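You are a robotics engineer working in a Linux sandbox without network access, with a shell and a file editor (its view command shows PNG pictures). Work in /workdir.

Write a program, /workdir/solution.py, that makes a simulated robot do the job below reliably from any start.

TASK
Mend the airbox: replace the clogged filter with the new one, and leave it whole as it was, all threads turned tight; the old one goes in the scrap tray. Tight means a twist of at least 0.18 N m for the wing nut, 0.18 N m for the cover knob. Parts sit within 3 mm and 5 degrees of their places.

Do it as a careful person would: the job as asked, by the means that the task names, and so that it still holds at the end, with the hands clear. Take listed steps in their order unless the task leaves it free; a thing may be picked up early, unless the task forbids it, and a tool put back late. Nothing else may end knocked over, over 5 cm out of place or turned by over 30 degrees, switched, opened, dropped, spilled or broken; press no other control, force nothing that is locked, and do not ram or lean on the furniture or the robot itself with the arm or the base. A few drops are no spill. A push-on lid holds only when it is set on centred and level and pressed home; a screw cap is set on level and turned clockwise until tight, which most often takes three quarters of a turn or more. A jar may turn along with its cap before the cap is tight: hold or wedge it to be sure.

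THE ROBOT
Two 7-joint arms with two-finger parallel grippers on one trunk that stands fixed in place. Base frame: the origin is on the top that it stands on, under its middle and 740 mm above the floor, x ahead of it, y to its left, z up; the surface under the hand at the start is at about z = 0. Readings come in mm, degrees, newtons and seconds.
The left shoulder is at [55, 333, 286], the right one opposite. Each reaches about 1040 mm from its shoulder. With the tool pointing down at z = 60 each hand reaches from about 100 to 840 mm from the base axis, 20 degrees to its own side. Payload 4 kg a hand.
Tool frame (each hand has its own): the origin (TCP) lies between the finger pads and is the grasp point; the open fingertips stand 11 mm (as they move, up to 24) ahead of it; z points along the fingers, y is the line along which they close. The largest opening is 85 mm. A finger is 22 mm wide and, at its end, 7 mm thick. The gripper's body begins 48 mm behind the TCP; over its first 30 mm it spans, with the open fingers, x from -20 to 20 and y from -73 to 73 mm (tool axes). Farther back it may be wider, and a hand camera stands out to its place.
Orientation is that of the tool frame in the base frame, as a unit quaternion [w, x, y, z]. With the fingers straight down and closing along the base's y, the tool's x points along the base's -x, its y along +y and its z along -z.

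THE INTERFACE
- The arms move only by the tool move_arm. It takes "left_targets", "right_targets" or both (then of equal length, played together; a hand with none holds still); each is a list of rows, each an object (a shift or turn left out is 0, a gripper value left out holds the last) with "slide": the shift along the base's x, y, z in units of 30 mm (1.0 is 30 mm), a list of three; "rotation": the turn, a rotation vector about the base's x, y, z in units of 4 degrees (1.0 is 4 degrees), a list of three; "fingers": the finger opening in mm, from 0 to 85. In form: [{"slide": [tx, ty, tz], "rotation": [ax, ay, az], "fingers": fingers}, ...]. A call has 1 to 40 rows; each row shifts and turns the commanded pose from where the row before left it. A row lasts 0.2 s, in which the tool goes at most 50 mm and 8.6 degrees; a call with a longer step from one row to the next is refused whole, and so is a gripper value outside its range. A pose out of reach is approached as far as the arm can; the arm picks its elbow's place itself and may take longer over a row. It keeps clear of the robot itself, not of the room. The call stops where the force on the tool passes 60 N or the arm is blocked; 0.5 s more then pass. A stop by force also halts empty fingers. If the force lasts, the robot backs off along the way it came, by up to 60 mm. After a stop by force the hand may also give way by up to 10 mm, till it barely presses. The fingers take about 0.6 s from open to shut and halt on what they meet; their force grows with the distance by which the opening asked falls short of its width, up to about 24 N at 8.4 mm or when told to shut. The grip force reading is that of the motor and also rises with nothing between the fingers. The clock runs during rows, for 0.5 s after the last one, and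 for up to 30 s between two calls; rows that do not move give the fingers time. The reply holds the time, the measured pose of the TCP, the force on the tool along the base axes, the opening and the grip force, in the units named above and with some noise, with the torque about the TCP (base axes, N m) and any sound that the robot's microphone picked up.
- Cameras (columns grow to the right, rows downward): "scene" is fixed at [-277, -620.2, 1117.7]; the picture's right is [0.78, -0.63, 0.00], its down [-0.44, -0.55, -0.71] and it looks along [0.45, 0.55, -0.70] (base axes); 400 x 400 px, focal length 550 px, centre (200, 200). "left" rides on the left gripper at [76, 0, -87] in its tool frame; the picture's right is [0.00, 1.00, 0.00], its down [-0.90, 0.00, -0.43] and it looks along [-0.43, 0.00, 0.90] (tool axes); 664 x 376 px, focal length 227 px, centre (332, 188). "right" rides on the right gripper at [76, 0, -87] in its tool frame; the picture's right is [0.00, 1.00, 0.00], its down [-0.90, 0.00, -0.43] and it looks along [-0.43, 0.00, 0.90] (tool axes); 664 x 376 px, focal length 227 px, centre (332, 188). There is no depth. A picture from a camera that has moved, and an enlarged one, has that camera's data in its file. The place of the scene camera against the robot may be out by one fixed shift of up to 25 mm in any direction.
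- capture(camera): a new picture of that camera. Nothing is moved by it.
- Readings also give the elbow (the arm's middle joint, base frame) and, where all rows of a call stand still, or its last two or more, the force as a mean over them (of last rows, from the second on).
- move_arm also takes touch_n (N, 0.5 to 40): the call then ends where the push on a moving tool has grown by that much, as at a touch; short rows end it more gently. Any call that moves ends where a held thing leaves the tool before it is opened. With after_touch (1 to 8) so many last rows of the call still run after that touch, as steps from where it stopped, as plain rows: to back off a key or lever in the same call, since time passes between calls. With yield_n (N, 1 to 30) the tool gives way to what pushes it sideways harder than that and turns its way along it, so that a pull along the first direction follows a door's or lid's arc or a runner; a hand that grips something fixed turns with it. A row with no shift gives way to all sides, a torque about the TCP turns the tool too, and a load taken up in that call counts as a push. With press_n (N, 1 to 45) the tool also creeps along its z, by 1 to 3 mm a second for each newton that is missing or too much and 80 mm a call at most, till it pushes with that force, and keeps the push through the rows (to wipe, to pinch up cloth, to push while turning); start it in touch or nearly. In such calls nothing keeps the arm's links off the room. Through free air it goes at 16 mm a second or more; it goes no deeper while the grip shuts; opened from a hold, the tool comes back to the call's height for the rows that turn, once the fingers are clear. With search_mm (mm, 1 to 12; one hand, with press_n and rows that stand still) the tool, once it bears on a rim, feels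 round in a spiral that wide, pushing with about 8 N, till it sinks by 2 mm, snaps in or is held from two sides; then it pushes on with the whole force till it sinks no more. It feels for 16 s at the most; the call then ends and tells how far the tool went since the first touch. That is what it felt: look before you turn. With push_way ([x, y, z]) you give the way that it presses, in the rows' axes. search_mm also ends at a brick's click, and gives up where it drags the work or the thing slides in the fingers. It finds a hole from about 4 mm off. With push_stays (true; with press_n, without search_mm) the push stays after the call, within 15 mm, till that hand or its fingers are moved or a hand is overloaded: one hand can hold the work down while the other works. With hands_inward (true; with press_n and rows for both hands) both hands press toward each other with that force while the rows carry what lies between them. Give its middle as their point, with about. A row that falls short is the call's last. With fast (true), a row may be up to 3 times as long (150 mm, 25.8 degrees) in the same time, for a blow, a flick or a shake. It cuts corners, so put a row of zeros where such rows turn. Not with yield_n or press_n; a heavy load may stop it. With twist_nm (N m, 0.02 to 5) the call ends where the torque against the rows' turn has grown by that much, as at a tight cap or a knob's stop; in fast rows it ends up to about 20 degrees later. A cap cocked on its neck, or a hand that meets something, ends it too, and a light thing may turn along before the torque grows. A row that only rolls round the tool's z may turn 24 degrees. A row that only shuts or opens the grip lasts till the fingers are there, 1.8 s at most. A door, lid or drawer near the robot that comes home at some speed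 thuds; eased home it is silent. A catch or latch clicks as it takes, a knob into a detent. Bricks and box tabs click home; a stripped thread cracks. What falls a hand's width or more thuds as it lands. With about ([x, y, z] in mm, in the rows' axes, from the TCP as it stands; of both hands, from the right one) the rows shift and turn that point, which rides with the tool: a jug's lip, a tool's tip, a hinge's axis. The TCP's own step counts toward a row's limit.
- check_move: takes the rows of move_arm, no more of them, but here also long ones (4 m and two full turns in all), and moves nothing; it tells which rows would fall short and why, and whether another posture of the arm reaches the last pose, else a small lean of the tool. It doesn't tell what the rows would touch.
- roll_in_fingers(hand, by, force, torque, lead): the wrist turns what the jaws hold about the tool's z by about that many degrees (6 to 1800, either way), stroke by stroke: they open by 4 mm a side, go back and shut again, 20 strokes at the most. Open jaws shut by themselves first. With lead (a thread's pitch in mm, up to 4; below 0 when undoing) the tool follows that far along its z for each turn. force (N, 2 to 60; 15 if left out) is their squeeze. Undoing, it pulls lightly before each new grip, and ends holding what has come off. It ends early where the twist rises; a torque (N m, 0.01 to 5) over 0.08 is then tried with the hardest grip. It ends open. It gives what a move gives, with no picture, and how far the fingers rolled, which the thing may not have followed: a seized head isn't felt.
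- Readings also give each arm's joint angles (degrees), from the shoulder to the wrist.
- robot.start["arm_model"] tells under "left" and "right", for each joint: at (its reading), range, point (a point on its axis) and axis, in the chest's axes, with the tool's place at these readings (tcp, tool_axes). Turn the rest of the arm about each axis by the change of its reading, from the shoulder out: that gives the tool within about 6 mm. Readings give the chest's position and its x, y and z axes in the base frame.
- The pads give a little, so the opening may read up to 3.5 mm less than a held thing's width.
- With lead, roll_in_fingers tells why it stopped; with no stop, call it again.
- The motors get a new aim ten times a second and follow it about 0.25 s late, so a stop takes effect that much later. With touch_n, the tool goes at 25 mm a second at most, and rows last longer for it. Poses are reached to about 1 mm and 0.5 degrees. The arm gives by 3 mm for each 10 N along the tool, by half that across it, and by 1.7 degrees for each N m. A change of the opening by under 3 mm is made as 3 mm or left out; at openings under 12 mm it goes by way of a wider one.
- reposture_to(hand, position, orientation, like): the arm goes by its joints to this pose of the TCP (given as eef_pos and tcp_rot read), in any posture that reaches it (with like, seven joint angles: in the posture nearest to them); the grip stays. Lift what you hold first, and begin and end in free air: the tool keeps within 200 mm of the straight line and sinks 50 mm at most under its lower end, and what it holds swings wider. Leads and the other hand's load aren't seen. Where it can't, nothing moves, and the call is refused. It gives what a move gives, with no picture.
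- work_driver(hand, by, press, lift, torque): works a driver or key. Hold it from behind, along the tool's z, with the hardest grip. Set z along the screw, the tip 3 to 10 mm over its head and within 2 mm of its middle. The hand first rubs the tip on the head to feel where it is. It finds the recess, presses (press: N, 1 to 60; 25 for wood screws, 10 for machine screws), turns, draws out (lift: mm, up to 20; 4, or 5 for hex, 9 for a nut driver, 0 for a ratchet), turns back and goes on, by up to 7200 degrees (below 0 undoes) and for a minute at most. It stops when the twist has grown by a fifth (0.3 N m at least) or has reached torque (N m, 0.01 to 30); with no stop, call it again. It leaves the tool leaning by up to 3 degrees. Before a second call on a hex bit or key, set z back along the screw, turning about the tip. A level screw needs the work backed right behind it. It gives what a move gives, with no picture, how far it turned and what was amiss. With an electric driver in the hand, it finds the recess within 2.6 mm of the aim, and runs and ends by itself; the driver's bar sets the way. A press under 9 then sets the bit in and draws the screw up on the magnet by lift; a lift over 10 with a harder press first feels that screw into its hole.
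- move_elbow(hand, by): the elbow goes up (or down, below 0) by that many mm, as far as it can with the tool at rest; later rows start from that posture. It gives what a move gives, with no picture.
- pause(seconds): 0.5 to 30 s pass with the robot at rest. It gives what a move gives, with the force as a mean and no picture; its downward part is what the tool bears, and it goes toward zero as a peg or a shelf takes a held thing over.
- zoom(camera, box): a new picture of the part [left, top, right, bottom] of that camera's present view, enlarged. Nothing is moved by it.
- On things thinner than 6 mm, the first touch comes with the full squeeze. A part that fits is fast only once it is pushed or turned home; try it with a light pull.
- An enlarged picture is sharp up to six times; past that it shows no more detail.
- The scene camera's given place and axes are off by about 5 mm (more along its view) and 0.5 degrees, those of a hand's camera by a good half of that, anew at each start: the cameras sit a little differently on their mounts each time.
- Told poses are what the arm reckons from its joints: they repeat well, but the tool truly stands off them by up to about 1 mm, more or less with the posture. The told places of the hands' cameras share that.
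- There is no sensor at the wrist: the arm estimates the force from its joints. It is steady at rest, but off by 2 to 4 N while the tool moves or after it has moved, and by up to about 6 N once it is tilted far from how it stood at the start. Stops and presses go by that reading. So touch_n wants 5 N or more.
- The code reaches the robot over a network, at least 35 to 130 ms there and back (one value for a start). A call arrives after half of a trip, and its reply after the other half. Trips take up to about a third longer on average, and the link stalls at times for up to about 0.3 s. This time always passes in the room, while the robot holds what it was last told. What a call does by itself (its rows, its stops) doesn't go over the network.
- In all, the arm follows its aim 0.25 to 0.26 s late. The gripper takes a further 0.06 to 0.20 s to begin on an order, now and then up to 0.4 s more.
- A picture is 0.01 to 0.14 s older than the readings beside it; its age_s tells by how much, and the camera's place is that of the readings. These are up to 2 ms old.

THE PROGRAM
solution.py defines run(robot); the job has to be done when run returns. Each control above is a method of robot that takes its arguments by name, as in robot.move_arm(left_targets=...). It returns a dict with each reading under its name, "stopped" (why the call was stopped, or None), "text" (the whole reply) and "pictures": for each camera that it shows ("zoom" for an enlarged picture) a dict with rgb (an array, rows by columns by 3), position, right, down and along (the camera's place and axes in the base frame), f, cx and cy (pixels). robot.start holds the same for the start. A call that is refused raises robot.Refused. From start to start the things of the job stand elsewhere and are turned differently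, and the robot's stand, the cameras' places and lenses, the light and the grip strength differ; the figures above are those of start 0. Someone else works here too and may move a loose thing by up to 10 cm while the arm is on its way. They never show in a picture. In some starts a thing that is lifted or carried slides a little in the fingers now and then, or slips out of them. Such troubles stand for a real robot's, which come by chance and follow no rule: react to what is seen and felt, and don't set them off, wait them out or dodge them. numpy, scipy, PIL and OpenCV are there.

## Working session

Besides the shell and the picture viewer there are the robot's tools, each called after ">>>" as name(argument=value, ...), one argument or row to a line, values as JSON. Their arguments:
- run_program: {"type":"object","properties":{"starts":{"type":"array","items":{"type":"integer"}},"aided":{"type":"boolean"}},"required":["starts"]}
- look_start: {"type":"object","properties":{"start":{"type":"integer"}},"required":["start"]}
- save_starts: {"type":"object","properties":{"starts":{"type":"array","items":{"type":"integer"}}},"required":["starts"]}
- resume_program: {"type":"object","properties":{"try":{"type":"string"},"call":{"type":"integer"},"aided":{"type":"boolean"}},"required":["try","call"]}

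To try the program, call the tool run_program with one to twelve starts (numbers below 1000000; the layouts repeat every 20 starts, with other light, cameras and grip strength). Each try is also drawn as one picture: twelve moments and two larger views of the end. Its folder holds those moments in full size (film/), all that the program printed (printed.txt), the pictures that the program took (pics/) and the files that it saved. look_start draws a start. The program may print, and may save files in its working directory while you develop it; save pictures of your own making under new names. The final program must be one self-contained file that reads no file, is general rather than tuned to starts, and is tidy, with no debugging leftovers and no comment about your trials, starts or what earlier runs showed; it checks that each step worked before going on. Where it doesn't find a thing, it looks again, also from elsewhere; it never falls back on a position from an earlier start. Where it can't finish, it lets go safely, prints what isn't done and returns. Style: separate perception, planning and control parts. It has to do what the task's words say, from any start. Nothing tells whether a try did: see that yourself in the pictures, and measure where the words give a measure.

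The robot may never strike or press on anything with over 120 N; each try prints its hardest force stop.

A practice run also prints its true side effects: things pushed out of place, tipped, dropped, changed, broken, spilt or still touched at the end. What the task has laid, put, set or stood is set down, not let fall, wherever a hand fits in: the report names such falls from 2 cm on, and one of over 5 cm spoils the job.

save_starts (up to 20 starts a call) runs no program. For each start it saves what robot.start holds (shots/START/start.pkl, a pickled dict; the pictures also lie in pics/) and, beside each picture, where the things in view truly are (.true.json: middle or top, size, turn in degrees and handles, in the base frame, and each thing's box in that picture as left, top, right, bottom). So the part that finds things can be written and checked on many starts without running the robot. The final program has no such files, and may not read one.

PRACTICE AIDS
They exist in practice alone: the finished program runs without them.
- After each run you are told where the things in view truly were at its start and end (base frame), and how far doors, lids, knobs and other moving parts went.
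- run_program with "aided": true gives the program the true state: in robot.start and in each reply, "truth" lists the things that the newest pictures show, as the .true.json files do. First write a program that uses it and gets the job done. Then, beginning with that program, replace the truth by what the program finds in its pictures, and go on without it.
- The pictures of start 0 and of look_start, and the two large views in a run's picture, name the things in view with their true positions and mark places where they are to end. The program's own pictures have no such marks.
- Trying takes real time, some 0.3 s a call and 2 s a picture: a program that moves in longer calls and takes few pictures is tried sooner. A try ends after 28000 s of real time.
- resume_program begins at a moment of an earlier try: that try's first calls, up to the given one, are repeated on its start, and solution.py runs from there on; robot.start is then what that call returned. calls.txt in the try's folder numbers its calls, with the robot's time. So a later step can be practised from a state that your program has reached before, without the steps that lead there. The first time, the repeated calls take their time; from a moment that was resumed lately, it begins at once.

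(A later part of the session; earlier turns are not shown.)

>>> run_program(
  starts=[8,9,10,11,12,13,14,15,16,17,18,19],
  aided=true,
)

```text
start 8: the program ran to its end; ended at 465 s after 322 calls; force stops 0; side effects: none; picture: runs/016_start8/film.png
truly, at the start (base frame, mm): new filter middle [221.0, 322.0, 25.0], turned 12.0 degrees; airbox cover middle [200.0, -50.0, 80.0], turned -90.0 degrees; cover knob middle [200.0, -50.0, 136.0], turned -90.0 degrees; scrap tray top [320.0, -430.0, 4.0], turned -90.0 degrees; leaflet middle [507.0, 62.0, 133.0], turned -70.0 degrees; ball bearing middle [240.0, -290.0, 7.0], turned -85.0 degrees
truly, at the end (base frame, mm): new filter middle [221.0, 322.0, 25.0], turned 12.0 degrees; filter retainer middle [301.0, 191.0, 6.0], turned -90.0 degrees; airbox cover middle [341.0, -169.0, 44.0], turned -120.0 degrees; wing nut middle [220.0, 211.0, 10.0], turned -35.0 degrees; cover knob middle [341.0, -51.0, 12.0], turned -144.0 degrees; clogged filter middle [200.0, -50.0, 61.0], turned -90.0 degrees; scrap tray top [320.0, -430.0, 4.0], turned -90.0 degrees; scrap tray middle [320.0, -430.0, 15.0], turned -90.0 degrees; ball bearing middle [240.0, -290.0, 7.0], turned -85.0 degrees
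put the clogged filter in the scrap tray: the arm cannot bring it to the tray
put the clogged filter in the scrap tray: the arm cannot bring it to the tray
put the clogged filter in the scrap tray: the arm cannot bring it to the tray
put the clogged filter in the scrap tray: the arm cannot bring it to the tray
put the clogged filter in the scrap tray: the arm cannot bring it to the tray
put the clogged filter in the scrap tray: the arm cannot bring it to the tray
Not done: put the clogged filter in the scrap tray; put on the new filter; put on the retainer; put on the wing nut; put on the cover; put on the cover knob

start 9: the program ran to its end; ended at 814 s after 507 calls; force stops 0; side effects: none; picture: runs/016_start9/film.png
truly, at the start (base frame, mm): new filter middle [224.0, 262.0, 25.0], turned -89.0 degrees; airbox cover middle [200.0, 0.0, 80.0], turned -90.0 degrees; cover knob middle [200.0, 0.0, 136.0], turned -90.0 degrees; scrap tray top [320.0, -380.0, 4.0], turned -90.0 degrees; leaflet middle [491.0, 137.0, 133.0], turned -95.0 degrees; ball bearing middle [240.0, -240.0, 7.0], turned -85.0 degrees; scrap tray middle [320.0, -380.0, 15.0], turned -90.0 degrees
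truly, at the end (base frame, mm): new filter middle [200.0, 1.0, 61.0], turned -37.0 degrees; filter retainer middle [200.0, 0.0, 92.0], turned -90.0 degrees; airbox cover middle [421.0, -172.0, 44.0], turned -120.0 degrees; wing nut middle [200.0, 0.0, 107.0], turned -48.0 degrees; cover knob middle [319.0, -131.0, 12.0], turned -90.0 degrees; clogged filter middle [318.0, -381.0, 29.0], turned -73.0 degrees; scrap tray top [320.0, -380.0, 4.0], turned -90.0 degrees; scrap tray middle [320.0, -380.0, 15.0], turned -90.0 degrees; ball bearing middle [240.0, -240.0, 7.0], turned -85.0 degrees; oil bottle middle [620.0, -480.0, 102.0], turned -80.0 degrees
put on the wing nut: stopped in row 13 (right hand): the torque grew by the amount asked
put on the wing nut: stopped in row 9 (right hand): the torque grew by the amount asked
put on the wing nut: stopped in row 11 (right hand): the torque grew by the amount asked
put on the wing nut: stopped in row 9 (right hand): the torque grew by the amount asked
put on the wing nut: stopped in row 11 (right hand): the torque grew by the amount asked
put on the wing nut: stopped in row 3 (right hand): the torque grew by the amount asked
Not done: put on the wing nut; put on the cover; put on the cover knob

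start 10: the program ran to its end; ended at 922 s after 551 calls; force stops 0; side effects: none; picture: runs/016_start10/film.png
truly, at the start (base frame, mm): new filter middle [216.0, 438.0, 25.0], turned -107.0 degrees; airbox cover middle [150.0, 50.0, 80.0], turned -90.0 degrees; cover knob middle [150.0, 50.0, 136.0], turned -90.0 degrees; scrap tray top [270.0, -330.0, 4.0], turned -90.0 degrees; leaflet middle [500.0, 180.0, 133.0], turned -89.0 degrees; spray can middle [590.0, 550.0, 98.0], turned -100.0 degrees; ball bearing middle [190.0, -190.0, 7.0], turned -85.0 degrees; scrap tray middle [270.0, -330.0, 15.0], turned -90.0 degrees
truly, at the end (base frame, mm): new filter middle [150.0, 51.0, 61.0], turned -91.0 degrees; filter retainer middle [150.0, 51.0, 92.0], turned -90.0 degrees; airbox cover middle [261.0, -90.0, 44.0], turned -90.0 degrees; wing nut middle [150.0, 50.0, 107.0], turned 157.0 degrees; cover knob middle [300.0, 30.0, 12.0], turned -117.0 degrees; clogged filter middle [266.0, -331.0, 29.0], turned -59.0 degrees; scrap tray top [270.0, -330.0, 4.0], turned -90.0 degrees; oil bottle middle [570.0, -430.0, 102.0], turned -80.0 degrees; scrap tray middle [270.0, -330.0, 15.0], turned -90.0 degrees
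put on the wing nut: stopped in row 17 (right hand): the torque grew by the amount asked
put on the wing nut: stopped in row 5 (right hand): the torque grew by the amount asked
put on the wing nut: stopped in row 14 (right hand): the torque grew by the amount asked
put on the wing nut: stopped in row 11 (right hand): the torque grew by the amount asked
put on the wing nut: stopped in row 10 (right hand): the torque grew by the amount asked
put on the wing nut: stopped in row 9 (right hand): the torque grew by the amount asked
Not done: put on the wing nut; put on the cover; put on the cover knob

start 11: the program ran to its end; ended at 472 s after 310 calls; force stops 0; side effects: none; picture: runs/016_start11/film.png
truly, at the start (base frame, mm): new filter middle [234.0, 430.0, 25.0], turned 173.0 degrees; airbox cover middle [250.0, 150.0, 80.0], turned -90.0 degrees; cover knob middle [250.0, 150.0, 136.0], turned -90.0 degrees; scrap tray top [370.0, -230.0, 4.0], turned -90.0 degrees; leaflet middle [511.0, 365.0, 133.0], turned -93.0 degrees; ball bearing middle [290.0, -90.0, 7.0], turned -85.0 degrees; spray can middle [690.0, 650.0, 98.0], turned -100.0 degrees; scrap tray middle [370.0, -230.0, 15.0], turned -90.0 degrees
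truly, at the end (base frame, mm): new filter middle [234.0, 430.0, 25.0], turned 173.0 degrees; filter retainer middle [500.0, 71.0, 6.0], turned -87.0 degrees; airbox cover middle [381.0, 30.0, 44.0], turned -90.0 degrees; wing nut middle [181.0, 30.0, 10.0], turned 31.0 degrees; cover knob middle [240.0, -10.0, 12.0], turned -120.0 degrees; clogged filter middle [250.0, 150.0, 61.0], turned -90.0 degrees; scrap tray top [370.0, -230.0, 4.0], turned -90.0 degrees; scrap tray middle [370.0, -230.0, 15.0], turned -90.0 degrees; leaflet middle [511.0, 365.0, 133.0], turned -93.0 degrees
put the clogged filter in the scrap tray: the arm cannot bring it to the tray
put the clogged filter in the scrap tray: the arm cannot bring it to the tray
put the clogged filter in the scrap tray: the arm cannot bring it to the tray
put the clogged filter in the scrap tray: the arm cannot bring it to the tray
put the clogged filter in the scrap tray: the arm cannot bring it to the tray
put the clogged filter in the scrap tray: the arm cannot bring it to the tray
Not done: put the clogged filter in the scrap tray; put on the new filter; put on the retainer; put on the wing nut; put on the cover; put on the cover knob

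start 12: the program ran to its end; ended at 715 s after 430 calls; force stops 0; side effects: none; picture: runs/016_start12/film.png
truly, at the start (base frame, mm): new filter middle [366.0, 311.0, 25.0], turned 56.0 degrees; airbox cover middle [250.0, 150.0, 80.0], turned -90.0 degrees; cover knob middle [250.0, 150.0, 136.0], turned -90.0 degrees; scrap tray top [370.0, -230.0, 4.0], turned -90.0 degrees; ball bearing middle [290.0, -90.0, 7.0], turned -85.0 degrees; leaflet middle [602.0, 161.0, 133.0], turned -97.0 degrees; scrap tray middle [370.0, -230.0, 15.0], turned -90.0 degrees
truly, at the end (base frame, mm): new filter middle [366.0, 311.0, 25.0], turned 56.0 degrees; filter retainer middle [180.0, -72.0, 6.0], turned -89.0 degrees; airbox cover middle [380.0, 31.0, 44.0], turned -90.0 degrees; wing nut middle [379.0, 168.0, 10.0], turned 151.0 degrees; cover knob middle [240.0, 11.0, 12.0], turned -78.0 degrees; clogged filter middle [442.0, 209.0, 25.0], turned -167.0 degrees; scrap tray top [370.0, -230.0, 4.0], turned -90.0 degrees; scrap tray middle [370.0, -230.0, 15.0], turned -90.0 degrees
put the clogged filter in the scrap tray: the right arm did not get where it was sent
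put the clogged filter in the scrap tray: the right arm did not get where it was sent
put the clogged filter in the scrap tray: the right arm did not get where it was sent
put the clogged filter in the scrap tray: the right arm did not get where it was sent
put the clogged filter in the scrap tray: the right arm did not get where it was sent
put the clogged filter in the scrap tray: the right arm did not get where it was sent
Not done: put the clogged filter in the scrap tray; put on the new filter; put on the retainer; put on the wing nut; put on the cover; put on the cover knob

start 13: the program ran to its end; ended at 764 s after 495 calls; force stops 0; side effects: none; picture: runs/016_start13/film.png
truly, at the start (base frame, mm): new filter middle [357.0, 177.0, 25.0], turned -155.0 degrees; airbox cover middle [250.0, 150.0, 80.0], turned -90.0 degrees; cover knob middle [250.0, 150.0, 136.0], turned -90.0 degrees; scrap tray top [370.0, -230.0, 4.0], turned -90.0 degrees; leaflet middle [586.0, 350.0, 133.0], turned -111.0 degrees; ball bearing middle [290.0, -90.0, 7.0], turned -85.0 degrees; scrap tray middle [370.0, -230.0, 15.0], turned -90.0 degrees
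truly, at the end (base frame, mm): new filter middle [250.0, 150.0, 61.0], turned 34.0 degrees; filter retainer middle [251.0, 150.0, 92.0], turned -90.0 degrees; airbox cover middle [400.0, 69.0, 44.0], turned -90.0 degrees; wing nut middle [250.0, 150.0, 107.0], turned -26.0 degrees; cover knob middle [174.0, -42.0, 14.0], turned -125.0 degrees; clogged filter middle [370.0, -231.0, 29.0], turned -180.0 degrees; scrap tray top [370.0, -230.0, 4.0], turned -90.0 degrees; scrap tray middle [370.0, -230.0, 15.0], turned -90.0 degrees
put on the wing nut: the fingers met something on their way down
put on the wing nut: stopped in row 31 (right hand): the torque grew by the amount asked
put on the wing nut: stopped in row 23 (right hand): the torque grew by the amount asked
put on the wing nut: stopped in row 24 (right hand): the torque grew by the amount asked
put on the wing nut: stopped in row 10 (right hand): the torque grew by the amount asked
put on the wing nut: stopped in row 12 (right hand): the torque grew by the amount asked
Not done: put on the wing nut; put on the cover; put on the cover knob

start 14: the program ran to its end; ended at 649 s after 399 calls; force stops 0; side effects: none; picture: runs/016_start14/film.png
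truly, at the start (base frame, mm): new filter middle [348.0, 331.0, 25.0], turned -61.0 degrees; airbox cover middle [200.0, 0.0, 80.0], turned -90.0 degrees; cover knob middle [200.0, 0.0, 136.0], turned -90.0 degrees; scrap tray top [320.0, -380.0, 4.0], turned -90.0 degrees; leaflet middle [553.0, 184.0, 133.0], turned -101.0 degrees; ball bearing middle [240.0, -240.0, 7.0], turned -85.0 degrees
truly, at the end (base frame, mm): new filter middle [348.0, 331.0, 25.0], turned -61.0 degrees; filter retainer middle [340.0, 189.0, 6.0], turned -90.0 degrees; airbox cover middle [340.0, -110.0, 44.0], turned -90.0 degrees; wing nut middle [340.0, 89.0, 10.0], turned -51.0 degrees; cover knob middle [340.0, 10.0, 12.0], turned -141.0 degrees; clogged filter middle [239.0, 309.0, 25.0], turned 176.0 degrees; scrap tray top [320.0, -380.0, 4.0], turned -90.0 degrees; scrap tray middle [320.0, -380.0, 15.0], turned -90.0 degrees; ball bearing middle [240.0, -240.0, 7.0], turned -85.0 degrees
put the clogged filter in the scrap tray: the tray is not where it was
put the clogged filter in the scrap tray: the tray is not where it was
put the clogged filter in the scrap tray: the tray is not where it was
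put the clogged filter in the scrap tray: the tray is not where it was
put the clogged filter in the scrap tray: the tray is not where it was
put the clogged filter in the scrap tray: the tray is not where it was
Not done: put the clogged filter in the scrap tray; put on the new filter; put on the retainer; put on the wing nut; put on the cover; put on the cover knob

start 15: the program ran to its end; ended at 636 s after 406 calls; force stops 0; side effects: none; picture: runs/016_start15/film.png
truly, at the start (base frame, mm): new filter middle [449.0, 490.0, 25.0], turned -116.0 degrees; airbox cover middle [200.0, 50.0, 80.0], turned -90.0 degrees; cover knob middle [200.0, 50.0, 136.0], turned -90.0 degrees; scrap tray top [320.0, -330.0, 4.0], turned -90.0 degrees; ball bearing middle [240.0, -190.0, 7.0], turned -85.0 degrees; leaflet middle [555.0, 186.0, 133.0], turned -79.0 degrees; scrap tray middle [320.0, -330.0, 15.0], turned -90.0 degrees; spray can middle [640.0, 550.0, 98.0], turned -100.0 degrees
truly, at the end (base frame, mm): new filter middle [449.0, 490.0, 25.0], turned -116.0 degrees; filter retainer middle [320.0, 270.0, 6.0], turned -90.0 degrees; airbox cover middle [340.0, -71.0, 44.0], turned -90.0 degrees; wing nut middle [317.0, 130.0, 10.0], turned 166.0 degrees; cover knob middle [360.0, 50.0, 12.0], turned -145.0 degrees; clogged filter middle [440.0, -170.0, 25.0], turned 30.0 degrees; scrap tray top [320.0, -330.0, 4.0], turned -90.0 degrees; scrap tray middle [320.0, -330.0, 15.0], turned -90.0 degrees; oil bottle middle [620.0, -430.0, 102.0], turned -80.0 degrees
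take off the wing nut: it slipped out of the fingers
put the clogged filter in the scrap tray: the tray is not where it was
put the clogged filter in the scrap tray: the tray is not where it was
put the clogged filter in the scrap tray: the tray is not where it was
put the clogged filter in the scrap tray: the tray is not where it was
put the clogged filter in the scrap tray: the tray is not where it was
put the clogged filter in the scrap tray: the tray is not where it was
Not done: put the clogged filter in the scrap tray; put on the new filter; put on the retainer; put on the wing nut; put on the cover; put on the cover knob

start 16: the program ran to its end; ended at 613 s after 404 calls; force stops 0; side effects: none; picture: runs/016_start16/film.png
truly, at the start (base frame, mm): new filter middle [217.0, 344.0, 25.0], turned -107.0 degrees; airbox cover middle [150.0, 0.0, 80.0], turned -90.0 degrees; cover knob middle [150.0, 0.0, 136.0], turned -90.0 degrees; scrap tray top [270.0, -380.0, 4.0], turned -90.0 degrees; leaflet middle [491.0, 55.0, 133.0], turned -73.0 degrees; ball bearing middle [190.0, -240.0, 7.0], turned -85.0 degrees; scrap tray middle [270.0, -380.0, 15.0], turned -90.0 degrees; oil bottle middle [570.0, -480.0, 102.0], turned -80.0 degrees
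truly, at the end (base frame, mm): new filter middle [217.0, 344.0, 25.0], turned -107.0 degrees; filter retainer middle [300.0, 90.0, 6.0], turned -150.0 degrees; airbox cover middle [281.0, -130.0, 44.0], turned -120.0 degrees; wing nut middle [260.0, 230.0, 10.0], turned -7.0 degrees; cover knob middle [300.0, -10.0, 12.0], turned -117.0 degrees; clogged filter middle [481.0, -270.0, 25.0], turned -132.0 degrees; scrap tray top [270.0, -380.0, 4.0], turned -90.0 degrees; oil bottle middle [570.0, -480.0, 102.0], turned -80.0 degrees; scrap tray middle [270.0, -380.0, 15.0], turned -90.0 degrees
put the clogged filter in the scrap tray: the tray is not where it was
put the clogged filter in the scrap tray: the tray is not where it was
put the clogged filter in the scrap tray: it slipped out of the fingers
put the clogged filter in the scrap tray: the tray is not where it was
put the clogged filter in the scrap tray: the tray is not where it was
put the clogged filter in the scrap tray: the tray is not where it was
Not done: put the clogged filter in the scrap tray; put on the new filter; put on the retainer; put on the wing nut; put on the cover; put on the cover knob

start 17: the program ran to its end; ended at 603 s after 401 calls; force stops 0; side effects: none; picture: runs/016_start17/film.png
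truly, at the start (base frame, mm): new filter middle [491.0, 378.0, 25.0], turned -119.0 degrees; airbox cover middle [283.0, 212.0, 80.0], turned -135.0 degrees; cover knob middle [283.0, 212.0, 136.0], turned -135.0 degrees; scrap tray top [99.0, -141.0, 4.0], turned -135.0 degrees; leaflet middle [496.0, 39.0, 133.0], turned -151.0 degrees; ball bearing middle [141.0, 14.0, 7.0], turned -130.0 degrees; scrap tray middle [99.0, -141.0, 15.0], turned -135.0 degrees
truly, at the end (base frame, mm): new filter middle [491.0, 378.0, 25.0], turned -119.0 degrees; filter retainer middle [220.0, -30.0, 6.0], turned -135.0 degrees; airbox cover middle [221.0, 329.0, 44.0], turned -165.0 degrees; wing nut middle [239.0, 70.0, 10.0], turned -45.0 degrees; cover knob middle [180.0, 110.0, 12.0], turned -134.0 degrees; clogged filter middle [439.0, 211.0, 25.0], turned -141.0 degrees; scrap tray top [99.0, -141.0, 4.0], turned -135.0 degrees; oil bottle middle [240.0, -424.0, 102.0], turned -125.0 degrees
put the clogged filter in the scrap tray: the tray is not where it was
put the clogged filter in the scrap tray: the tray is not where it was
put the clogged filter in the scrap tray: the tray is not where it was
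put the clogged filter in the scrap tray: the tray is not where it was
put the clogged filter in the scrap tray: the tray is not where it was
put the clogged filter in the scrap tray: the tray is not where it was
Not done: put the clogged filter in the scrap tray; put on the new filter; put on the retainer; put on the wing nut; put on the cover; put on the cover knob

start 18: the program ran to its end; ended at 684 s after 446 calls; force stops 0; side effects: none; picture: runs/016_start18/film.png
truly, at the start (base frame, mm): new filter middle [203.0, 335.0, 25.0], turned -1.0 degrees; airbox cover middle [150.0, 50.0, 80.0], turned -90.0 degrees; cover knob middle [150.0, 50.0, 136.0], turned -90.0 degrees; scrap tray top [270.0, -330.0, 4.0], turned -90.0 degrees; leaflet middle [489.0, 15.0, 133.0], turned -82.0 degrees; ball bearing middle [190.0, -190.0, 7.0], turned -85.0 degrees
truly, at the end (base frame, mm): 
take off the retainer: the right arm did not get where it was sent
clearing the right hand: it slipped out of the fingers
put the clogged filter in the scrap tray: the right arm did not get where it was sent
put the clogged filter in the scrap tray: the right arm did not get where it was sent
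put the clogged filter in the scrap tray: the right arm did not get where it was sent
put the clogged filter in the scrap tray: the right arm did not get where it was sent
put the clogged filter in the scrap tray: the right arm did not get where it was sent
put the clogged filter in the scrap tray: the right arm did not get where it was sent
Not done: put the clogged filter in the scrap tray; put on the new filter; put on the retainer; put on the wing nut; put on the cover; put on the cover knob

start 19: the program ran to its end; ended at 793 s after 425 calls; force stops 0; side effects: none; picture: runs/016_start19/film.png
truly, at the start (base frame, mm): new filter middle [328.0, 445.0, 25.0], turned 108.0 degrees; airbox cover middle [200.0, 100.0, 80.0], turned -90.0 degrees; cover knob middle [200.0, 100.0, 136.0], turned -90.0 degrees; scrap tray top [320.0, -280.0, 4.0], turned -90.0 degrees; spray can middle [640.0, 600.0, 98.0], turned -100.0 degrees; leaflet middle [459.0, 162.0, 133.0], turned -74.0 degrees; ball bearing middle [240.0, -140.0, 7.0], turned -85.0 degrees; scrap tray middle [320.0, -280.0, 15.0], turned -90.0 degrees
truly, at the end (base frame, mm): new filter middle [328.0, 445.0, 25.0], turned 108.0 degrees; filter retainer middle [359.0, -110.0, 6.0], turned -120.0 degrees; airbox cover middle [320.0, 50.0, 44.0], turned -90.0 degrees; wing nut middle [200.0, -49.0, 10.0], turned 119.0 degrees; cover knob middle [301.0, -31.0, 12.0], turned -81.0 degrees; clogged filter middle [481.0, -211.0, 25.0], turned -54.0 degrees; scrap tray top [320.0, -280.0, 4.0], turned -90.0 degrees; scrap tray middle [320.0, -280.0, 15.0], turned -90.0 degrees; oil bottle middle [620.0, -380.0, 102.0], turned -80.0 degrees
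put the clogged filter in the scrap tray: the tray is not where it was
put the clogged filter in the scrap tray: the tray is not where it was
clearing the right hand: the right arm did not get where it was sent
put the clogged filter in the scrap tray: the tray is not where it was
put the clogged filter in the scrap tray: the tray is not where it was
put the clogged filter in the scrap tray: it slipped out of the fingers
put the clogged filter in the scrap tray: the tray is not where it was
Not done: put the clogged filter in the scrap tray; put on the new filter; put on the retainer; put on the wing nut; put on the cover; put on the cover knob
```

```bash
cd /workdir/runs; grep -h "spot scrap tray" 016_*/log.txt | grep -v NONE | cut -c1-150; for k in 14 17 19; do grep "recognise scrap scrap tray" 016_start$k/log.txt | head -2 | cut -c1-200; done; grep -h -m4 "fly>swing" 016_start8/log.txt | cut -c1-250; echo; grep -B5 -m1 "PRINT put the" 016_start12/log.txt | cut -c1-230; echo; grep -B5 -A8 -m1 "PRINT take" 016_start18/log.txt | cut -c1-230;  grep -B5 -m1 "PRINT put the" 016_start18/log.txt | cut -c1-230; echo;  grep -B7 -m1 "PRINT clear" 016_start19/log.txt | cut -c1-230
```

```text
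   v007 recognise survey>spot scrap tray met [0.48, 0.41, 0.3] [ 267.91 -326.88    0.39] tilt 0.0 spin 90 col 0.79 T [270.0, -330.0, 15.0] [0.0, 30.0]
   v005 recognise survey>spot scrap tray met [0.34, 0.31, 0.12] [623.98 560.97  -0.57] tilt 0.0 spin 171 col 0.67 T [370.0, -230.0, 15.0] [0.0, 30.0] 
   v005 recognise survey>spot scrap tray met [0.26, 0.31, 0.19] [578.56 297.39  -1.26] tilt 0.0 spin 83 col 0.63 T [370.0, -230.0, 15.0] [0.0, 30.0] -
   v006 recognise survey>spot scrap tray met [0.42, 0.12, 0.12] [ 374.62 -191.56    1.72] tilt 0.0 spin 90 col 0.68 T [370.0, -230.0, 15.0] [0.0, 30.0
   v004 recognise survey>spot scrap tray met [0.33, 0.17, 0.23] [564.93 343.32  -1.78] tilt 0.0 spin 176 col 0.81 T None None -90.0 None 1.2s
   v016 recognise survey>spot scrap tray met [0.68, 0.21, 0.4] [ 316.97 -329.67    0.94] tilt 0.0 spin 89 col 0.72 T None None -90.0 None 0.9s
   v005 recognise survey>spot scrap tray met [0.35, 0.1, 0.23] [558.31 -82.22   1.82] tilt 0.0 spin 107 col 0.46 T [270.0, -380.0, 15.0] [0.0, 30.0] -
   v004 recognise survey>spot scrap tray met [0.16, 0.34, 0.15] [494.63  95.26  -0.06] tilt 0.0 spin 29 col 0.77 T [99.0, -141.0, 15.0] [0.0, 30.0] -1
   v013 recognise survey>spot scrap tray met [0.43, 0.16, 0.04] [626.44 236.76   0.4 ] tilt 0.0 spin 18 col 0.46 T None None -90.0 None 1.2s
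   v006 recognise survey>spot scrap tray met [0.3, 0.32, 0.06] [ -35.2  -515.65    0.06] tilt 0.0 spin 59 col 0.96 T [320.0, -280.0, 15.0] [0.0, 30.0]
   v017 recognise survey>spot scrap tray met [0.38, 0.4, 0.45] [-39.28 577.88  -0.06] tilt 0.0 spin 16 col 0.73 T None None -90.0 None 1.1s
   v006 recognise survey>spot scrap tray met [0.42, 0.38, 0.19] [ 321.75 -377.39   -0.4 ] tilt 0.0 spin 90 col 0.85 T [320.0, -380.0, 15.0] [0.0, 30.0
   v050 recognise scrap scrap tray met [0.1, 0.09, 0.14] NONE T None None -90.0 None 0.4s
   v053 recognise scrap scrap tray met [0.06, 0.42, 0.14] NONE T None None -90.0 None 1.1s
   v050 recognise scrap scrap tray met [0.45, 0.17, 0.18] [473.74  66.12  -0.03] tilt 0.0 spin 29 col 0.35 T None None -135.0 None 1.0s
   v051 recognise scrap scrap tray met [0.18, 0.39, 0.05] NONE T [99.0, -141.0, 15.0] [0.0, 30.0] -135.0 0 1.0s
   v052 recognise scrap scrap tray met [0.25, 0.25, 0.31] NONE T None None -90.0 None 1.0s
   v055 recognise scrap scrap tray met [0.26, 0.33, 0.26] NONE T None None -90.0 None 1.1s
#2 t8 l survey>fly>swing [359.8, 380.1, 419.7] J [-10.2, -8.4, 1.3, 94.3, -1.8, 84.5, 11.3] like [-10.  -9.   0.  95.   0.  84.  10.] 
#15 t20 l survey>rest>fly>swing [279.8, 559.9, 420.7] J [-38.5, 0.4, 8.2, 85.3, -0.2, 94.3, 46.9] like [-46.  -0.   0.  86.   0.  94.  46.] 
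#17 t23 r survey>fly>swing [279.8, 0.5, 419.5] J [43.7, 18.8, -6.2, 65.0, -9.7, 105.9, 128.2] like [ 48.  19.   0.  65.   0. 106. 132.] 
#25 t38 r survey>fly>swing [380.0, 40.2, 419.6] J [54.9, 20.2, 1.6, 61.7, 7.3, 92.3, -52.7] like [ 55.  20.   0.  61.   0.  92. -55.] 

#267 t424 r scrap>take_from_stud>lift_off_stud>rise 8 [253.7 146.6 193.6] yaw -45 w 58.1 F [-0.9  0.3 -1. ] Mz -0.28 J [  9.  58. -77.  94.  31.  52.  52.] E [ 413. -286.  511.] 
#268 t426 r scrap>travel>rise 6 [253.9 145.6 313.4] yaw -45 w 58.1 F [-0.5  0.5 -0.7] Mz -0.22 J [  8.  51. -85.  83.  24.  67.  51.] E [ 380. -295.  557.] 
#269 t430 r scrap>travel>move 17 [567.  292.9 312.6] yaw -171 w 58.1 F [-0.6  0.8 -1.2] Mz -0.12 J [ 61.  67. -13.   1.  40.  88. -47.] E [255.   5. 449.] 
#270 t431 r scrap>travel>move 1 [567.8 293.1 311.2] yaw -171 w 58.1 F [-1.5  0.7 -1.4] Mz -0.07 J [ 61.  67. -14.   1.  40.  88. -48.] E [255.   5. 449.] 
#271 t432 r scrap>travel>move 1 [567.8 292.9 312.3] yaw -171 w 58.1 F [-2.   0.7 -1.1] Mz -0.13 J [ 61.  67. -13.   2.  40.  88. -48.] E [255.   5. 450.] 
PRINT put the clogged filter in the scrap tray: the right arm did not get where it was sent

#269 t407 r take_off>take_from_stud>lift_off_stud>rise 4 [150.6  49.5 171.8] yaw -13 w 24.1 F [-0.2 -1.3 -1.4] Mz 0.12 J [ 33.  38. -67. 108.  40.  62.  51.] E [ 277. -202.  623.] 
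#270 t410 r take_off>park>travel>rise 9 [150.8  49.5 362.3] yaw -13 w 24.1 F [-1.8  0.  -0.5] Mz 0.14 J [ 27.  27. -78.  83.  26.  91.  64.] E [ 229. -256.  664.] 
#271 t413 r take_off>park>travel>move 13 [265.6 260.7 361. ] yaw -39 w 24.1 F [-1.4 -0.8 -1.4] Mz 0.22 J [ 69.  57. -49.   6.  46. 118.  67.] E [194.  -5. 517.] 
#272 t414 r take_off>park>travel>move 2 [266.4 261.1 361. ] yaw -40 w 24.1 F [-0.3 -0.7 -0.8] Mz 0.05 J [ 68.  56. -49.  10.  46. 117.  65.] E [199. -11. 523.] 
#273 t414 r take_off>park>travel>move 2 [266.7 262.3 361. ] yaw -40 w 24.1 F [-0.1 -0.4 -1.1] Mz 0.02 J [ 68.  57. -49.   8.  46. 117.  66.] E [196.  -8. 520.] 
PRINT take off the retainer: the right arm did not get where it was sent
#274 t416 r let_go>unload>park>travel>move 14 [270.2 270.3 270.1] yaw -40 w 0.0 F [-1.1  0.5  0.1] Mz 0.1 J [ 59.  54. -45.  36.  36.  97.  56.] E [240. -42. 535.] heard: thud | stopped in row 5 (right hand): the held thing left t
PRINT clearing the right hand: it slipped out of the fingers
#275 t418 r let_go>withdraw>fingers 3 [270.2 270.2 269.9] yaw -40 w 45.9 F [-0.8  0.5 -0.4] Mz 0.11 J [ 59.  54. -45.  36.  36.  97.  56.] E [240. -42. 535.] 
#276 t418 r let_go>withdraw>rise 1 [270.2 270.2 269.9] yaw -40 w 45.9 F [-0.7  0.6 -0.3] Mz 0.09 J [ 59.  54. -45.  36.  36.  97.  56.] E [240. -42. 535.] 
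#277 t419 l let_go>withdraw>fingers 3 [280.2 560.5 419.9] yaw 180 w 85.1 F [ 0.5 -0.7 -2. ] Mz -0.1 J [-34.   0.  12.  85.   0.  94.  47.] E [ 60. 337. 707.] 
#278 t420 l let_go>withdraw>rise 1 [280.2 560.4 419.9] yaw 180 w 85.1 F [ 0.5 -0.7 -2. ] Mz -0.1 J [-34.   0.  12.  85.   0.  94.  47.] E [ 60. 337. 707.] 
#279 t422 r take_off>locate>travel>move 5 [270.1 270.8  75. ] yaw -27 w 42.2 F [-0.8 -0.7 -0.1] Mz 0.14 J [ 54.  64. -45.  57.  41.  72.  61.] E [287. -30. 475.] 
   v055 recognise take_off>locate>see_on_table retainer met [0.44] [270.09 258.8    9.4 ] tilt 0.0 spin -27 col 1.00 0.1s
#293 t443 r scrap>take_from_stud>lift_off_stud>rise 8 [153.8  47.9 194.3] yaw -30 w 58.1 F [-0.3 -0.1 -2.3] Mz 0.4 J [ 14.  34. -62. 110.   6.  48.  77.] E [ 284. -284.  639.] 
#294 t445 r scrap>travel>rise 7 [153.9  47.7 340.6] yaw -30 w 58.1 F [-0.4  0.1 -1.4] Mz 0.17 J [  6.  24. -71.  93.  -2.  73.  76.] E [ 222. -323.  674.] 
#295 t450 r scrap>travel>move 23 [613.4 229.6 340.2] yaw -130 w 58.1 F [-0.2  0.  -1.2] Mz 0.28 J [ 44.  63. -20.   2.  17.  90.   5.] E [332. -75. 481.] 
#296 t451 r scrap>travel>move 1 [614.9 229.9 339.1] yaw -131 w 58.1 F [-0.7  0.  -0.8] Mz 0.22 J [ 44.  63. -20.   1.  17.  91.   4.] E [332. -74. 479.] 
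#297 t452 r scrap>travel>move 1 [615.9 230.3 339.1] yaw -131 w 58.1 F [-1.5 -0.5 -1. ] Mz 0.15 J [ 44.  63. -19.   1.  17.  90.   4.] E [332. -74. 479.] 
PRINT put the clogged filter in the scrap tray: the right arm did not get where it was sent

#305 t515 r scrap>travel>move 6 [ -38.6 -515.1  420.6] yaw -1 w 57.6 F [ 2.1 -0.4 -2. ] Mz 0.01 J [-31. -38.  59.  96.   7. 103. -95.] E [-163. -205.  620.] 
   v055 recognise scrap scrap tray met [0.26, 0.33, 0.26] NONE T None None -90.0 None 1.1s
PRINT put the clogged filter in the scrap tray: the tray is not where it was
#307 t522 r let_go>unload>park>travel>move 29 [ 478.3 -166.6  420.4] yaw -31 w 57.6 F [-0.5 -0.6 -3.9] Mz 0.04 J [-113.  -65.  -38.   79.  -66.  116. -175.] E [205.  25. 460.] 
#308 t528 r let_go>unload>park>travel>move 36 [ 475.4 -166.9  418.8] yaw 144 w 57.6 F [ 0.7 -2.3 -2.6] Mz -0.14 J [-171.  -31. -175.   50.  -22.  118.  -46.] E [ 272. -279.  646.] 
#309 t528 r let_go>unload>park>travel>move 9 [ 474.  -166.8  417.7] yaw 146 w 57.6 F [ 1.1 -1.6 -2.1] Mz -0.06 J [-171.  -31. -175.   50.  -21.  117.  -45.] E [ 270. -278.  647.] 
#310 t529 r let_go>unload>park>travel>move 23 [ 473.2 -166.6  416.6] yaw 147 w 57.6 F [ 1.4 -0.2 -1.7] Mz 0.01 J [-171.  -31. -175.   50.  -20.  118.  -44.] E [ 271. -277.  646.] 
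PRINT clearing the right hand: the right arm did not get where it was sent
```

```bash
cd /workdir/runs; grep -B8 -A12 -m1 "PRINT put on the wing nut: the fi" 016_start13/log.txt | cut -c1-200; grep "cover knob" 016_start13/log.txt | tail -2 | cut -c1-200; echo;  for k in 15 16 19; do grep -B2 -A10 -m1 "PRINT.*slipped" 016_start$k/log.txt | grep -v "let_go>with" | cut -c1-220; echo; done; grep -h "leant" 016*/log.txt | cut -c1-250
```

```text
#328 t488 r put_on>locate>travel>move 4 [179.5   9.3 165.8] yaw -6 w 46.1 F [1.3 0.8 1.6] Mz -0.05 J [ 36.  24. -45. 114.  22.  51.  81.] E [ 200. -236.  672.] 
#329 t489 r put_on>locate>travel>move 3 [179.4   9.3  68.2] yaw -7 w 46.1 F [-0.2  1.1  0.6] Mz 0.03 J [ 45.  35. -35. 120.  34.  35.  70.] E [ 232. -167.  633.] 
   v066 recognise put_on>locate>see_on_table wing nut met [0.66, 0.66, 0.65] [179.33  10.     0.12] tilt 0.0 spin 173 col 1.00 T [180.0, 10.0, 10.0] [0.0, 19.0] -7.0 0 0.5s
   v066 on_level put_on>locate>see_on_table wing nut met [0.67] [179.38   9.99   0.  ] tilt 0.0 spin 173 col 1.00 T [180.0, 10.0, 10.0] [0.0, 19.0] -7.0 0 0.0s
#331 t490 r put_on>take_from_table>grasp>move 1 [179.2  10.1  68.7] yaw -7 w 46.1 F [0.7 1.9 0.2] Mz 0.05 J [ 45.  35. -35. 120.  34.  35.  70.] E [ 232. -167.  634.] 
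#332 t493 r put_on>take_from_table>grasp>feel_down>rise 11 [179.4  10.6  30.8] yaw -7 w 46.1 F [ 0.2  1.4 -1.3] Mz -0.11 J [ 49.  39. -29. 122.  39.  29.  65.] E [ 237. -134.  614.] stopped in row 11 
#333 t494 r put_on>take_from_table>grasp>feel_down>rise 1 [179.8  10.6  30.4] yaw -6 w 46.1 F [1.1 2.8 4.4] Mz -0.22 J [ 49.  39. -29. 122.  39.  28.  65.] E [ 236. -134.  614.] 
#334 t495 r put_on>take_from_table>grasp>feel_down>rise 1 [179.3   9.6  30.1] yaw -7 w 46.1 F [2.1 1.2 1.4] Mz -0.34 J [ 49.  39. -29. 122.  39.  28.  65.] E [ 237. -134.  614.] 
PRINT put on the wing nut: the fingers met something on their way down
#335 t496 r let_go>withdraw>fingers 3 [179.5   9.8  31. ] yaw -7 w 53.9 F [ 1.2  1.  -0.2] Mz -0.17 J [ 49.  39. -29. 122.  39.  29.  65.] E [ 236. -135.  614.] 
#336 t499 r let_go>withdraw>rise 12 [179.5   9.6 201.2] yaw -7 w 53.9 F [2.7 1.4 0. ] Mz -0.39 J [ 33.  21. -49. 110.  19.  57.  84.] E [ 188. -256.  680.] 
#337 t500 l let_go>withdraw>fingers 3 [280.4 559.9 419.7] yaw 180 w 85.3 F [ 3.4 -2.4  0.6] Mz 0.11 J [-35.   0.  11.  86.   0.  94.  47.] E [ 60. 336. 707.] 
#338 t501 l let_go>withdraw>rise 1 [280.4 559.9 419.7] yaw 180 w 85.3 F [ 3.4 -2.5  0.6] Mz 0.11 J [-35.   0.  11.  86.   0.  94.  47.] E [ 60. 336. 707.] 
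#339 t502 r put_on>locate>travel>move 3 [179.2   9.9  69.8] yaw -6 w 46.1 F [0.4 3.1 0.7] Mz -0.16 J [ 44.  35. -36. 120.  35.  36.  69.] E [ 235. -168.  632.] 
   v067 recognise put_on>locate>see_on_table wing nut met [0.66, 0.66, 0.65] [179.68   9.43  -0.11] tilt 0.0 spin 173 col 1.00 T [180.0, 10.0, 10.0] [0.0, 19.0] -7.0 0 0.5s
   v067 on_level put_on>locate>see_on_table wing nut met [0.66] [179.63   9.44  -0.  ] tilt 0.0 spin 173 col 1.00 T [180.0, 10.0, 10.0] [0.0, 19.0] -7.0 0 0.0s
#341 t504 r put_on>take_from_table>grasp>move 1 [179.2   9.7  69.8] yaw -7 w 46.1 F [-0.1  2.6  2.1] Mz -0.16 J [ 44.  35. -36. 120.  35.  36.  69.] E [ 235. -168.  633.] 
#342 t506 r put_on>take_from_table>grasp>feel_down>rise 11 [179.4   9.1  26.3] yaw -6 w 46.1 F [1.1 1.8 1.3] Mz -0.01 J [ 49.  40. -30. 122.  41.  28.  64.] E [ 240. -132.  611.] 
#343 t508 r put_on>take_from_table>grasp>close>fingers 3 [179.4   9.   26.3] yaw -6 w 15.1 F [1.1 1.5 1. ] Mz -0.02 J [ 49.  40. -30. 122.  41.  28.  64.] E [ 240. -132.  611.] 
#344 t509 r put_on>take_from_table>rise 3 [179.7   9.5  38.7] yaw -6 w 14.8 F [ 1.9  1.3 -0.2] Mz -0.26 J [ 48.  38. -32. 122.  39.  30.  65.] E [ 240. -143.  617.] 
   v068 recognise put_on>slip_on>see_in_hand wing nut met [0.68, 0.68, 0.29] [179.73   9.35  12.1 ] tilt 0.4 spin 173 col 0.93 T [180.0, 9.0, 22.0] [12.0, 31.0] -7.0 0 0.4s
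   v029 on_level take_off>see_on_table cover knob met [0.66] [239.6  -10.84  -0.01] tilt 0.0 spin 29 col 1.00 T [240.0, -11.0, 12.0] [0.0, 23.0] -115.0 0 0.0s
PRINT Not done: put on the wing nut; put on the cover; put on the cover knob

#241 t382 r take_off>park>travel>rise 2 [200.   50.1 196.5] yaw 47 w 14.8 F [ 1.3 -0.8 -2. ] Mz -0.14 J [ 28.  34. -64. 102.  34.  65. 124.] E [ 271. -228.  636.] 
#242 t389 r take_off>park>travel>move 34 [319.6 135.2 196.4] yaw 175 w 0.0 F [ 0.1 -1.2 -0.7] Mz -0.03 J [ 61.  36.   0.  77.   0.  67. -66.] E [ 183. -119.  628.] heard: thud | stopped in row 30 (right hand): the held t
PRINT take off the wing nut: it slipped out of the fingers
#247 t395 r take_off>locate>travel>move 3 [319.4 135.4  72.9] yaw 174 w 46.4 F [ 0.  -1.3 -2.1] Mz 0.0 J [ 61.  44.   0.  86.  -0.  49. -66.] E [209. -76. 587.] 
   v055 recognise take_off>locate>see_on_table wing nut met [0.72, 0.73, 0.43] [317.93 130.13   0.33] tilt 0.0 spin 166 col 0.93 T [317.0, 130.0, 10.0] [0.0, 19.0] 166.0 0 0.5s
   v055 on_level take_off>locate>see_on_table wing nut met [0.73] [317.77 130.13  -0.  ] tilt 0.0 spin 166 col 0.93 T [317.0, 130.0, 10.0] [0.0, 19.0] 166.0 0 0.0s
#249 t397 r take_off>locate>travel>rise 3 [319.9 135.2 192.5] yaw 174 w 46.4 F [ 1.1 -1.7 -2.7] Mz -0.14 J [ 61.  36.   0.  78.  -0.  66. -66.] E [ 184. -120.  628.] 
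#250 t402 r take_off>locate>travel>move 21 [200.3  51.  192.4] yaw -20 w 42.3 F [ 1.3 -0.3 -2.3] Mz -0.06 J [ 38.  27. -45. 103.  22.  59.  68.] E [ 212. -219.  662.] 
#251 t402 r take_off>locate>travel>move 1 [199.7  50.7 165.4] yaw -19 w 42.3 F [ 1.2 -0.1 -0.8] Mz -0.14 J [ 40.  30. -44. 105.  25.  55.  67.] E [ 222. -206.  654.] 

#321 t499 r scrap>travel>rise 4 [ 478.6 -273.5  130.2] yaw -103 w 57.6 F [ 0.9  2.2 -2.2] Mz -0.06 J [-31.  33. -39. 110.   9.  39.  67.] E [ 250. -451.  641.] 
#322 t500 r scrap>travel>move 10 [ 501.9 -217.   129.6] yaw -117 w 17.2 F [ 0.2  0.3 -1.9] Mz 0.04 J [-17.  32. -32. 109.   7.  35.  48.] E [ 267. -399.  646.] stopped in row 4 (right hand): the held thing left the tool;
PRINT put the clogged filter in the scrap tray: it slipped out of the fingers
#327 t506 r scrap>locate>travel>move 5 [ 503.1 -214.    96.9] yaw -87 w 82.8 F [ 1.1 -0.9 -2.1] Mz -0.03 J [ -5.  39. -30. 100.  25.  48.  57.] E [ 319. -358.  616.] 
   v057 recognise scrap>locate>see_on_table clogged filter met [0.09] NONE T [488.0, -251.0, 25.0] [0.0, 50.0] 154.0 0 0.1s
#329 t508 r scrap>locate>search>travel>move 4 [ 503.6 -214.6  259.5] yaw -75 w 82.8 F [ 0.3  0.8 -2.7] Mz 0.01 J [-11.  28. -39.  86.  18.  73.  75.] E [ 247. -373.  660.] 
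   v059 recognise scrap>locate>search>spot clogged filter met [0.48] [ 487.1  -251.41    0.49] tilt 0.0 spin -132 col 0.91 T [488.0, -251.0, 25.0] [0.0, 50.0] 154.0 0 0.1s
#332 t510 r scrap>locate>travel>move 4 [ 486.6 -252.3   92.2] yaw -87 w 82.8 F [ 1.4  1.2 -0.4] Mz 0.01 J [-10.  37. -29. 105.  24.  44.  61.] E [ 304. -379.  625.] 
   v060 recognise scrap>locate>see_on_table clogged filter met [0.6] [ 487.15 -250.41    0.07] tilt 0.0 spin -132 col 0.83 T [488.0, -251.0, 25.0] [0.0, 50.0] 154.0 0 0.1s

#385 t715 r scrap>grasp>close>fingers 3 [ 482.6 -168.4   50.4] yaw 104 w 57.6 F [ 1.5  0.4 -1.5] Mz 0.27 J [ 31.  49.  43. 106. -64.  66. -28.] E [ 339. -168.  556.] 
#386 t718 r scrap>travel>rise 17 [ 482.8 -168.2  306.1] yaw 104 w 3.6 F [ 0.5 -0.4 -3. ] Mz 0.02 J [ 39.  28.  55.  86. -44.  92. -56.] E [ 222. -208.  655.] heard: thud | stopped in row 12 (right hand): the held thing l
PRINT put the clogged filter in the scrap tray: it slipped out of the fingers
#391 t728 r scrap>locate>travel>move 27 [ 483.3 -163.   149.2] yaw -45 w 82.4 F [ 1.3 -0.3 -1. ] Mz 0.11 J [ 25.  30.   5.  98.  -3.  52. 116.] E [ 251. -248.  652.] 
#392 t729 r scrap>locate>travel>move 2 [ 482.5 -163.1   96.1] yaw -46 w 82.4 F [ 1.1  0.2 -2. ] Mz -0.04 J [ 24.  34.   4. 102.  -3.  44. 116.] E [ 280. -238.  633.] 
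   v064 recognise scrap>locate>see_on_table clogged filter met [0.07] NONE T [449.0, -155.0, 25.0] [0.0, 50.0] 143.0 0 0.1s
#394 t731 r scrap>locate>search>travel>move 4 [ 482.3 -163.8  260.7] yaw -68 w 85.2 F [ 1.1 -0.4 -3.6] Mz -0.1 J [29. 22. 11. 88. -4. 71. 95.] E [ 202. -258.  675.] 
   v066 recognise scrap>locate>search>spot clogged filter met [0.51] [ 449.48 -156.07   -0.2 ] tilt 0.0 spin -120 col 0.94 T [449.0, -155.0, 25.0] [0.0, 50.0] 143.0 0 0.1s
#397 t737 r scrap>locate>travel>move 26 [ 448.9 -155.7  112.6] yaw 90 w 82.4 F [ 0.9 -0.3 -1.7] Mz 0.05 J [ 60.  40.  56. 108. -40.  55. -76.] E [201. -97. 607.] 

#275 t436 r scrap>travel>move 30 [   3.2 -402.2  419.6] yaw -4 w 58.0 F [ 3.   1.4 -2. ] Mz 0.0 J [ 11. -67.   5. 104.  11. 117. 175.] E [-319. -410.  450.] the right upper arm leant on something, up to 20 N
#358 t652 r scrap>travel>move 27 [  25.8 -426.   420.6] yaw 9 w 57.6 F [ 5.3  3.2 -0.3] Mz -0.04 J [ 26. -68.   6. 104.  13. 117. 175.] E [-286. -507.  447.] the right upper arm leant on something, up to 10 N
#359 t660 r scrap>travel>move 36 [ -18.  -451.8  420.1] yaw 86 w 57.6 F [ 1.1 -0.4 -3. ] Mz -0.04 J [-98.  -7.  10.  97.   7. 114.  15.] E [  61. -281.  704.] the right upper arm leant on something, up to 5 N
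```

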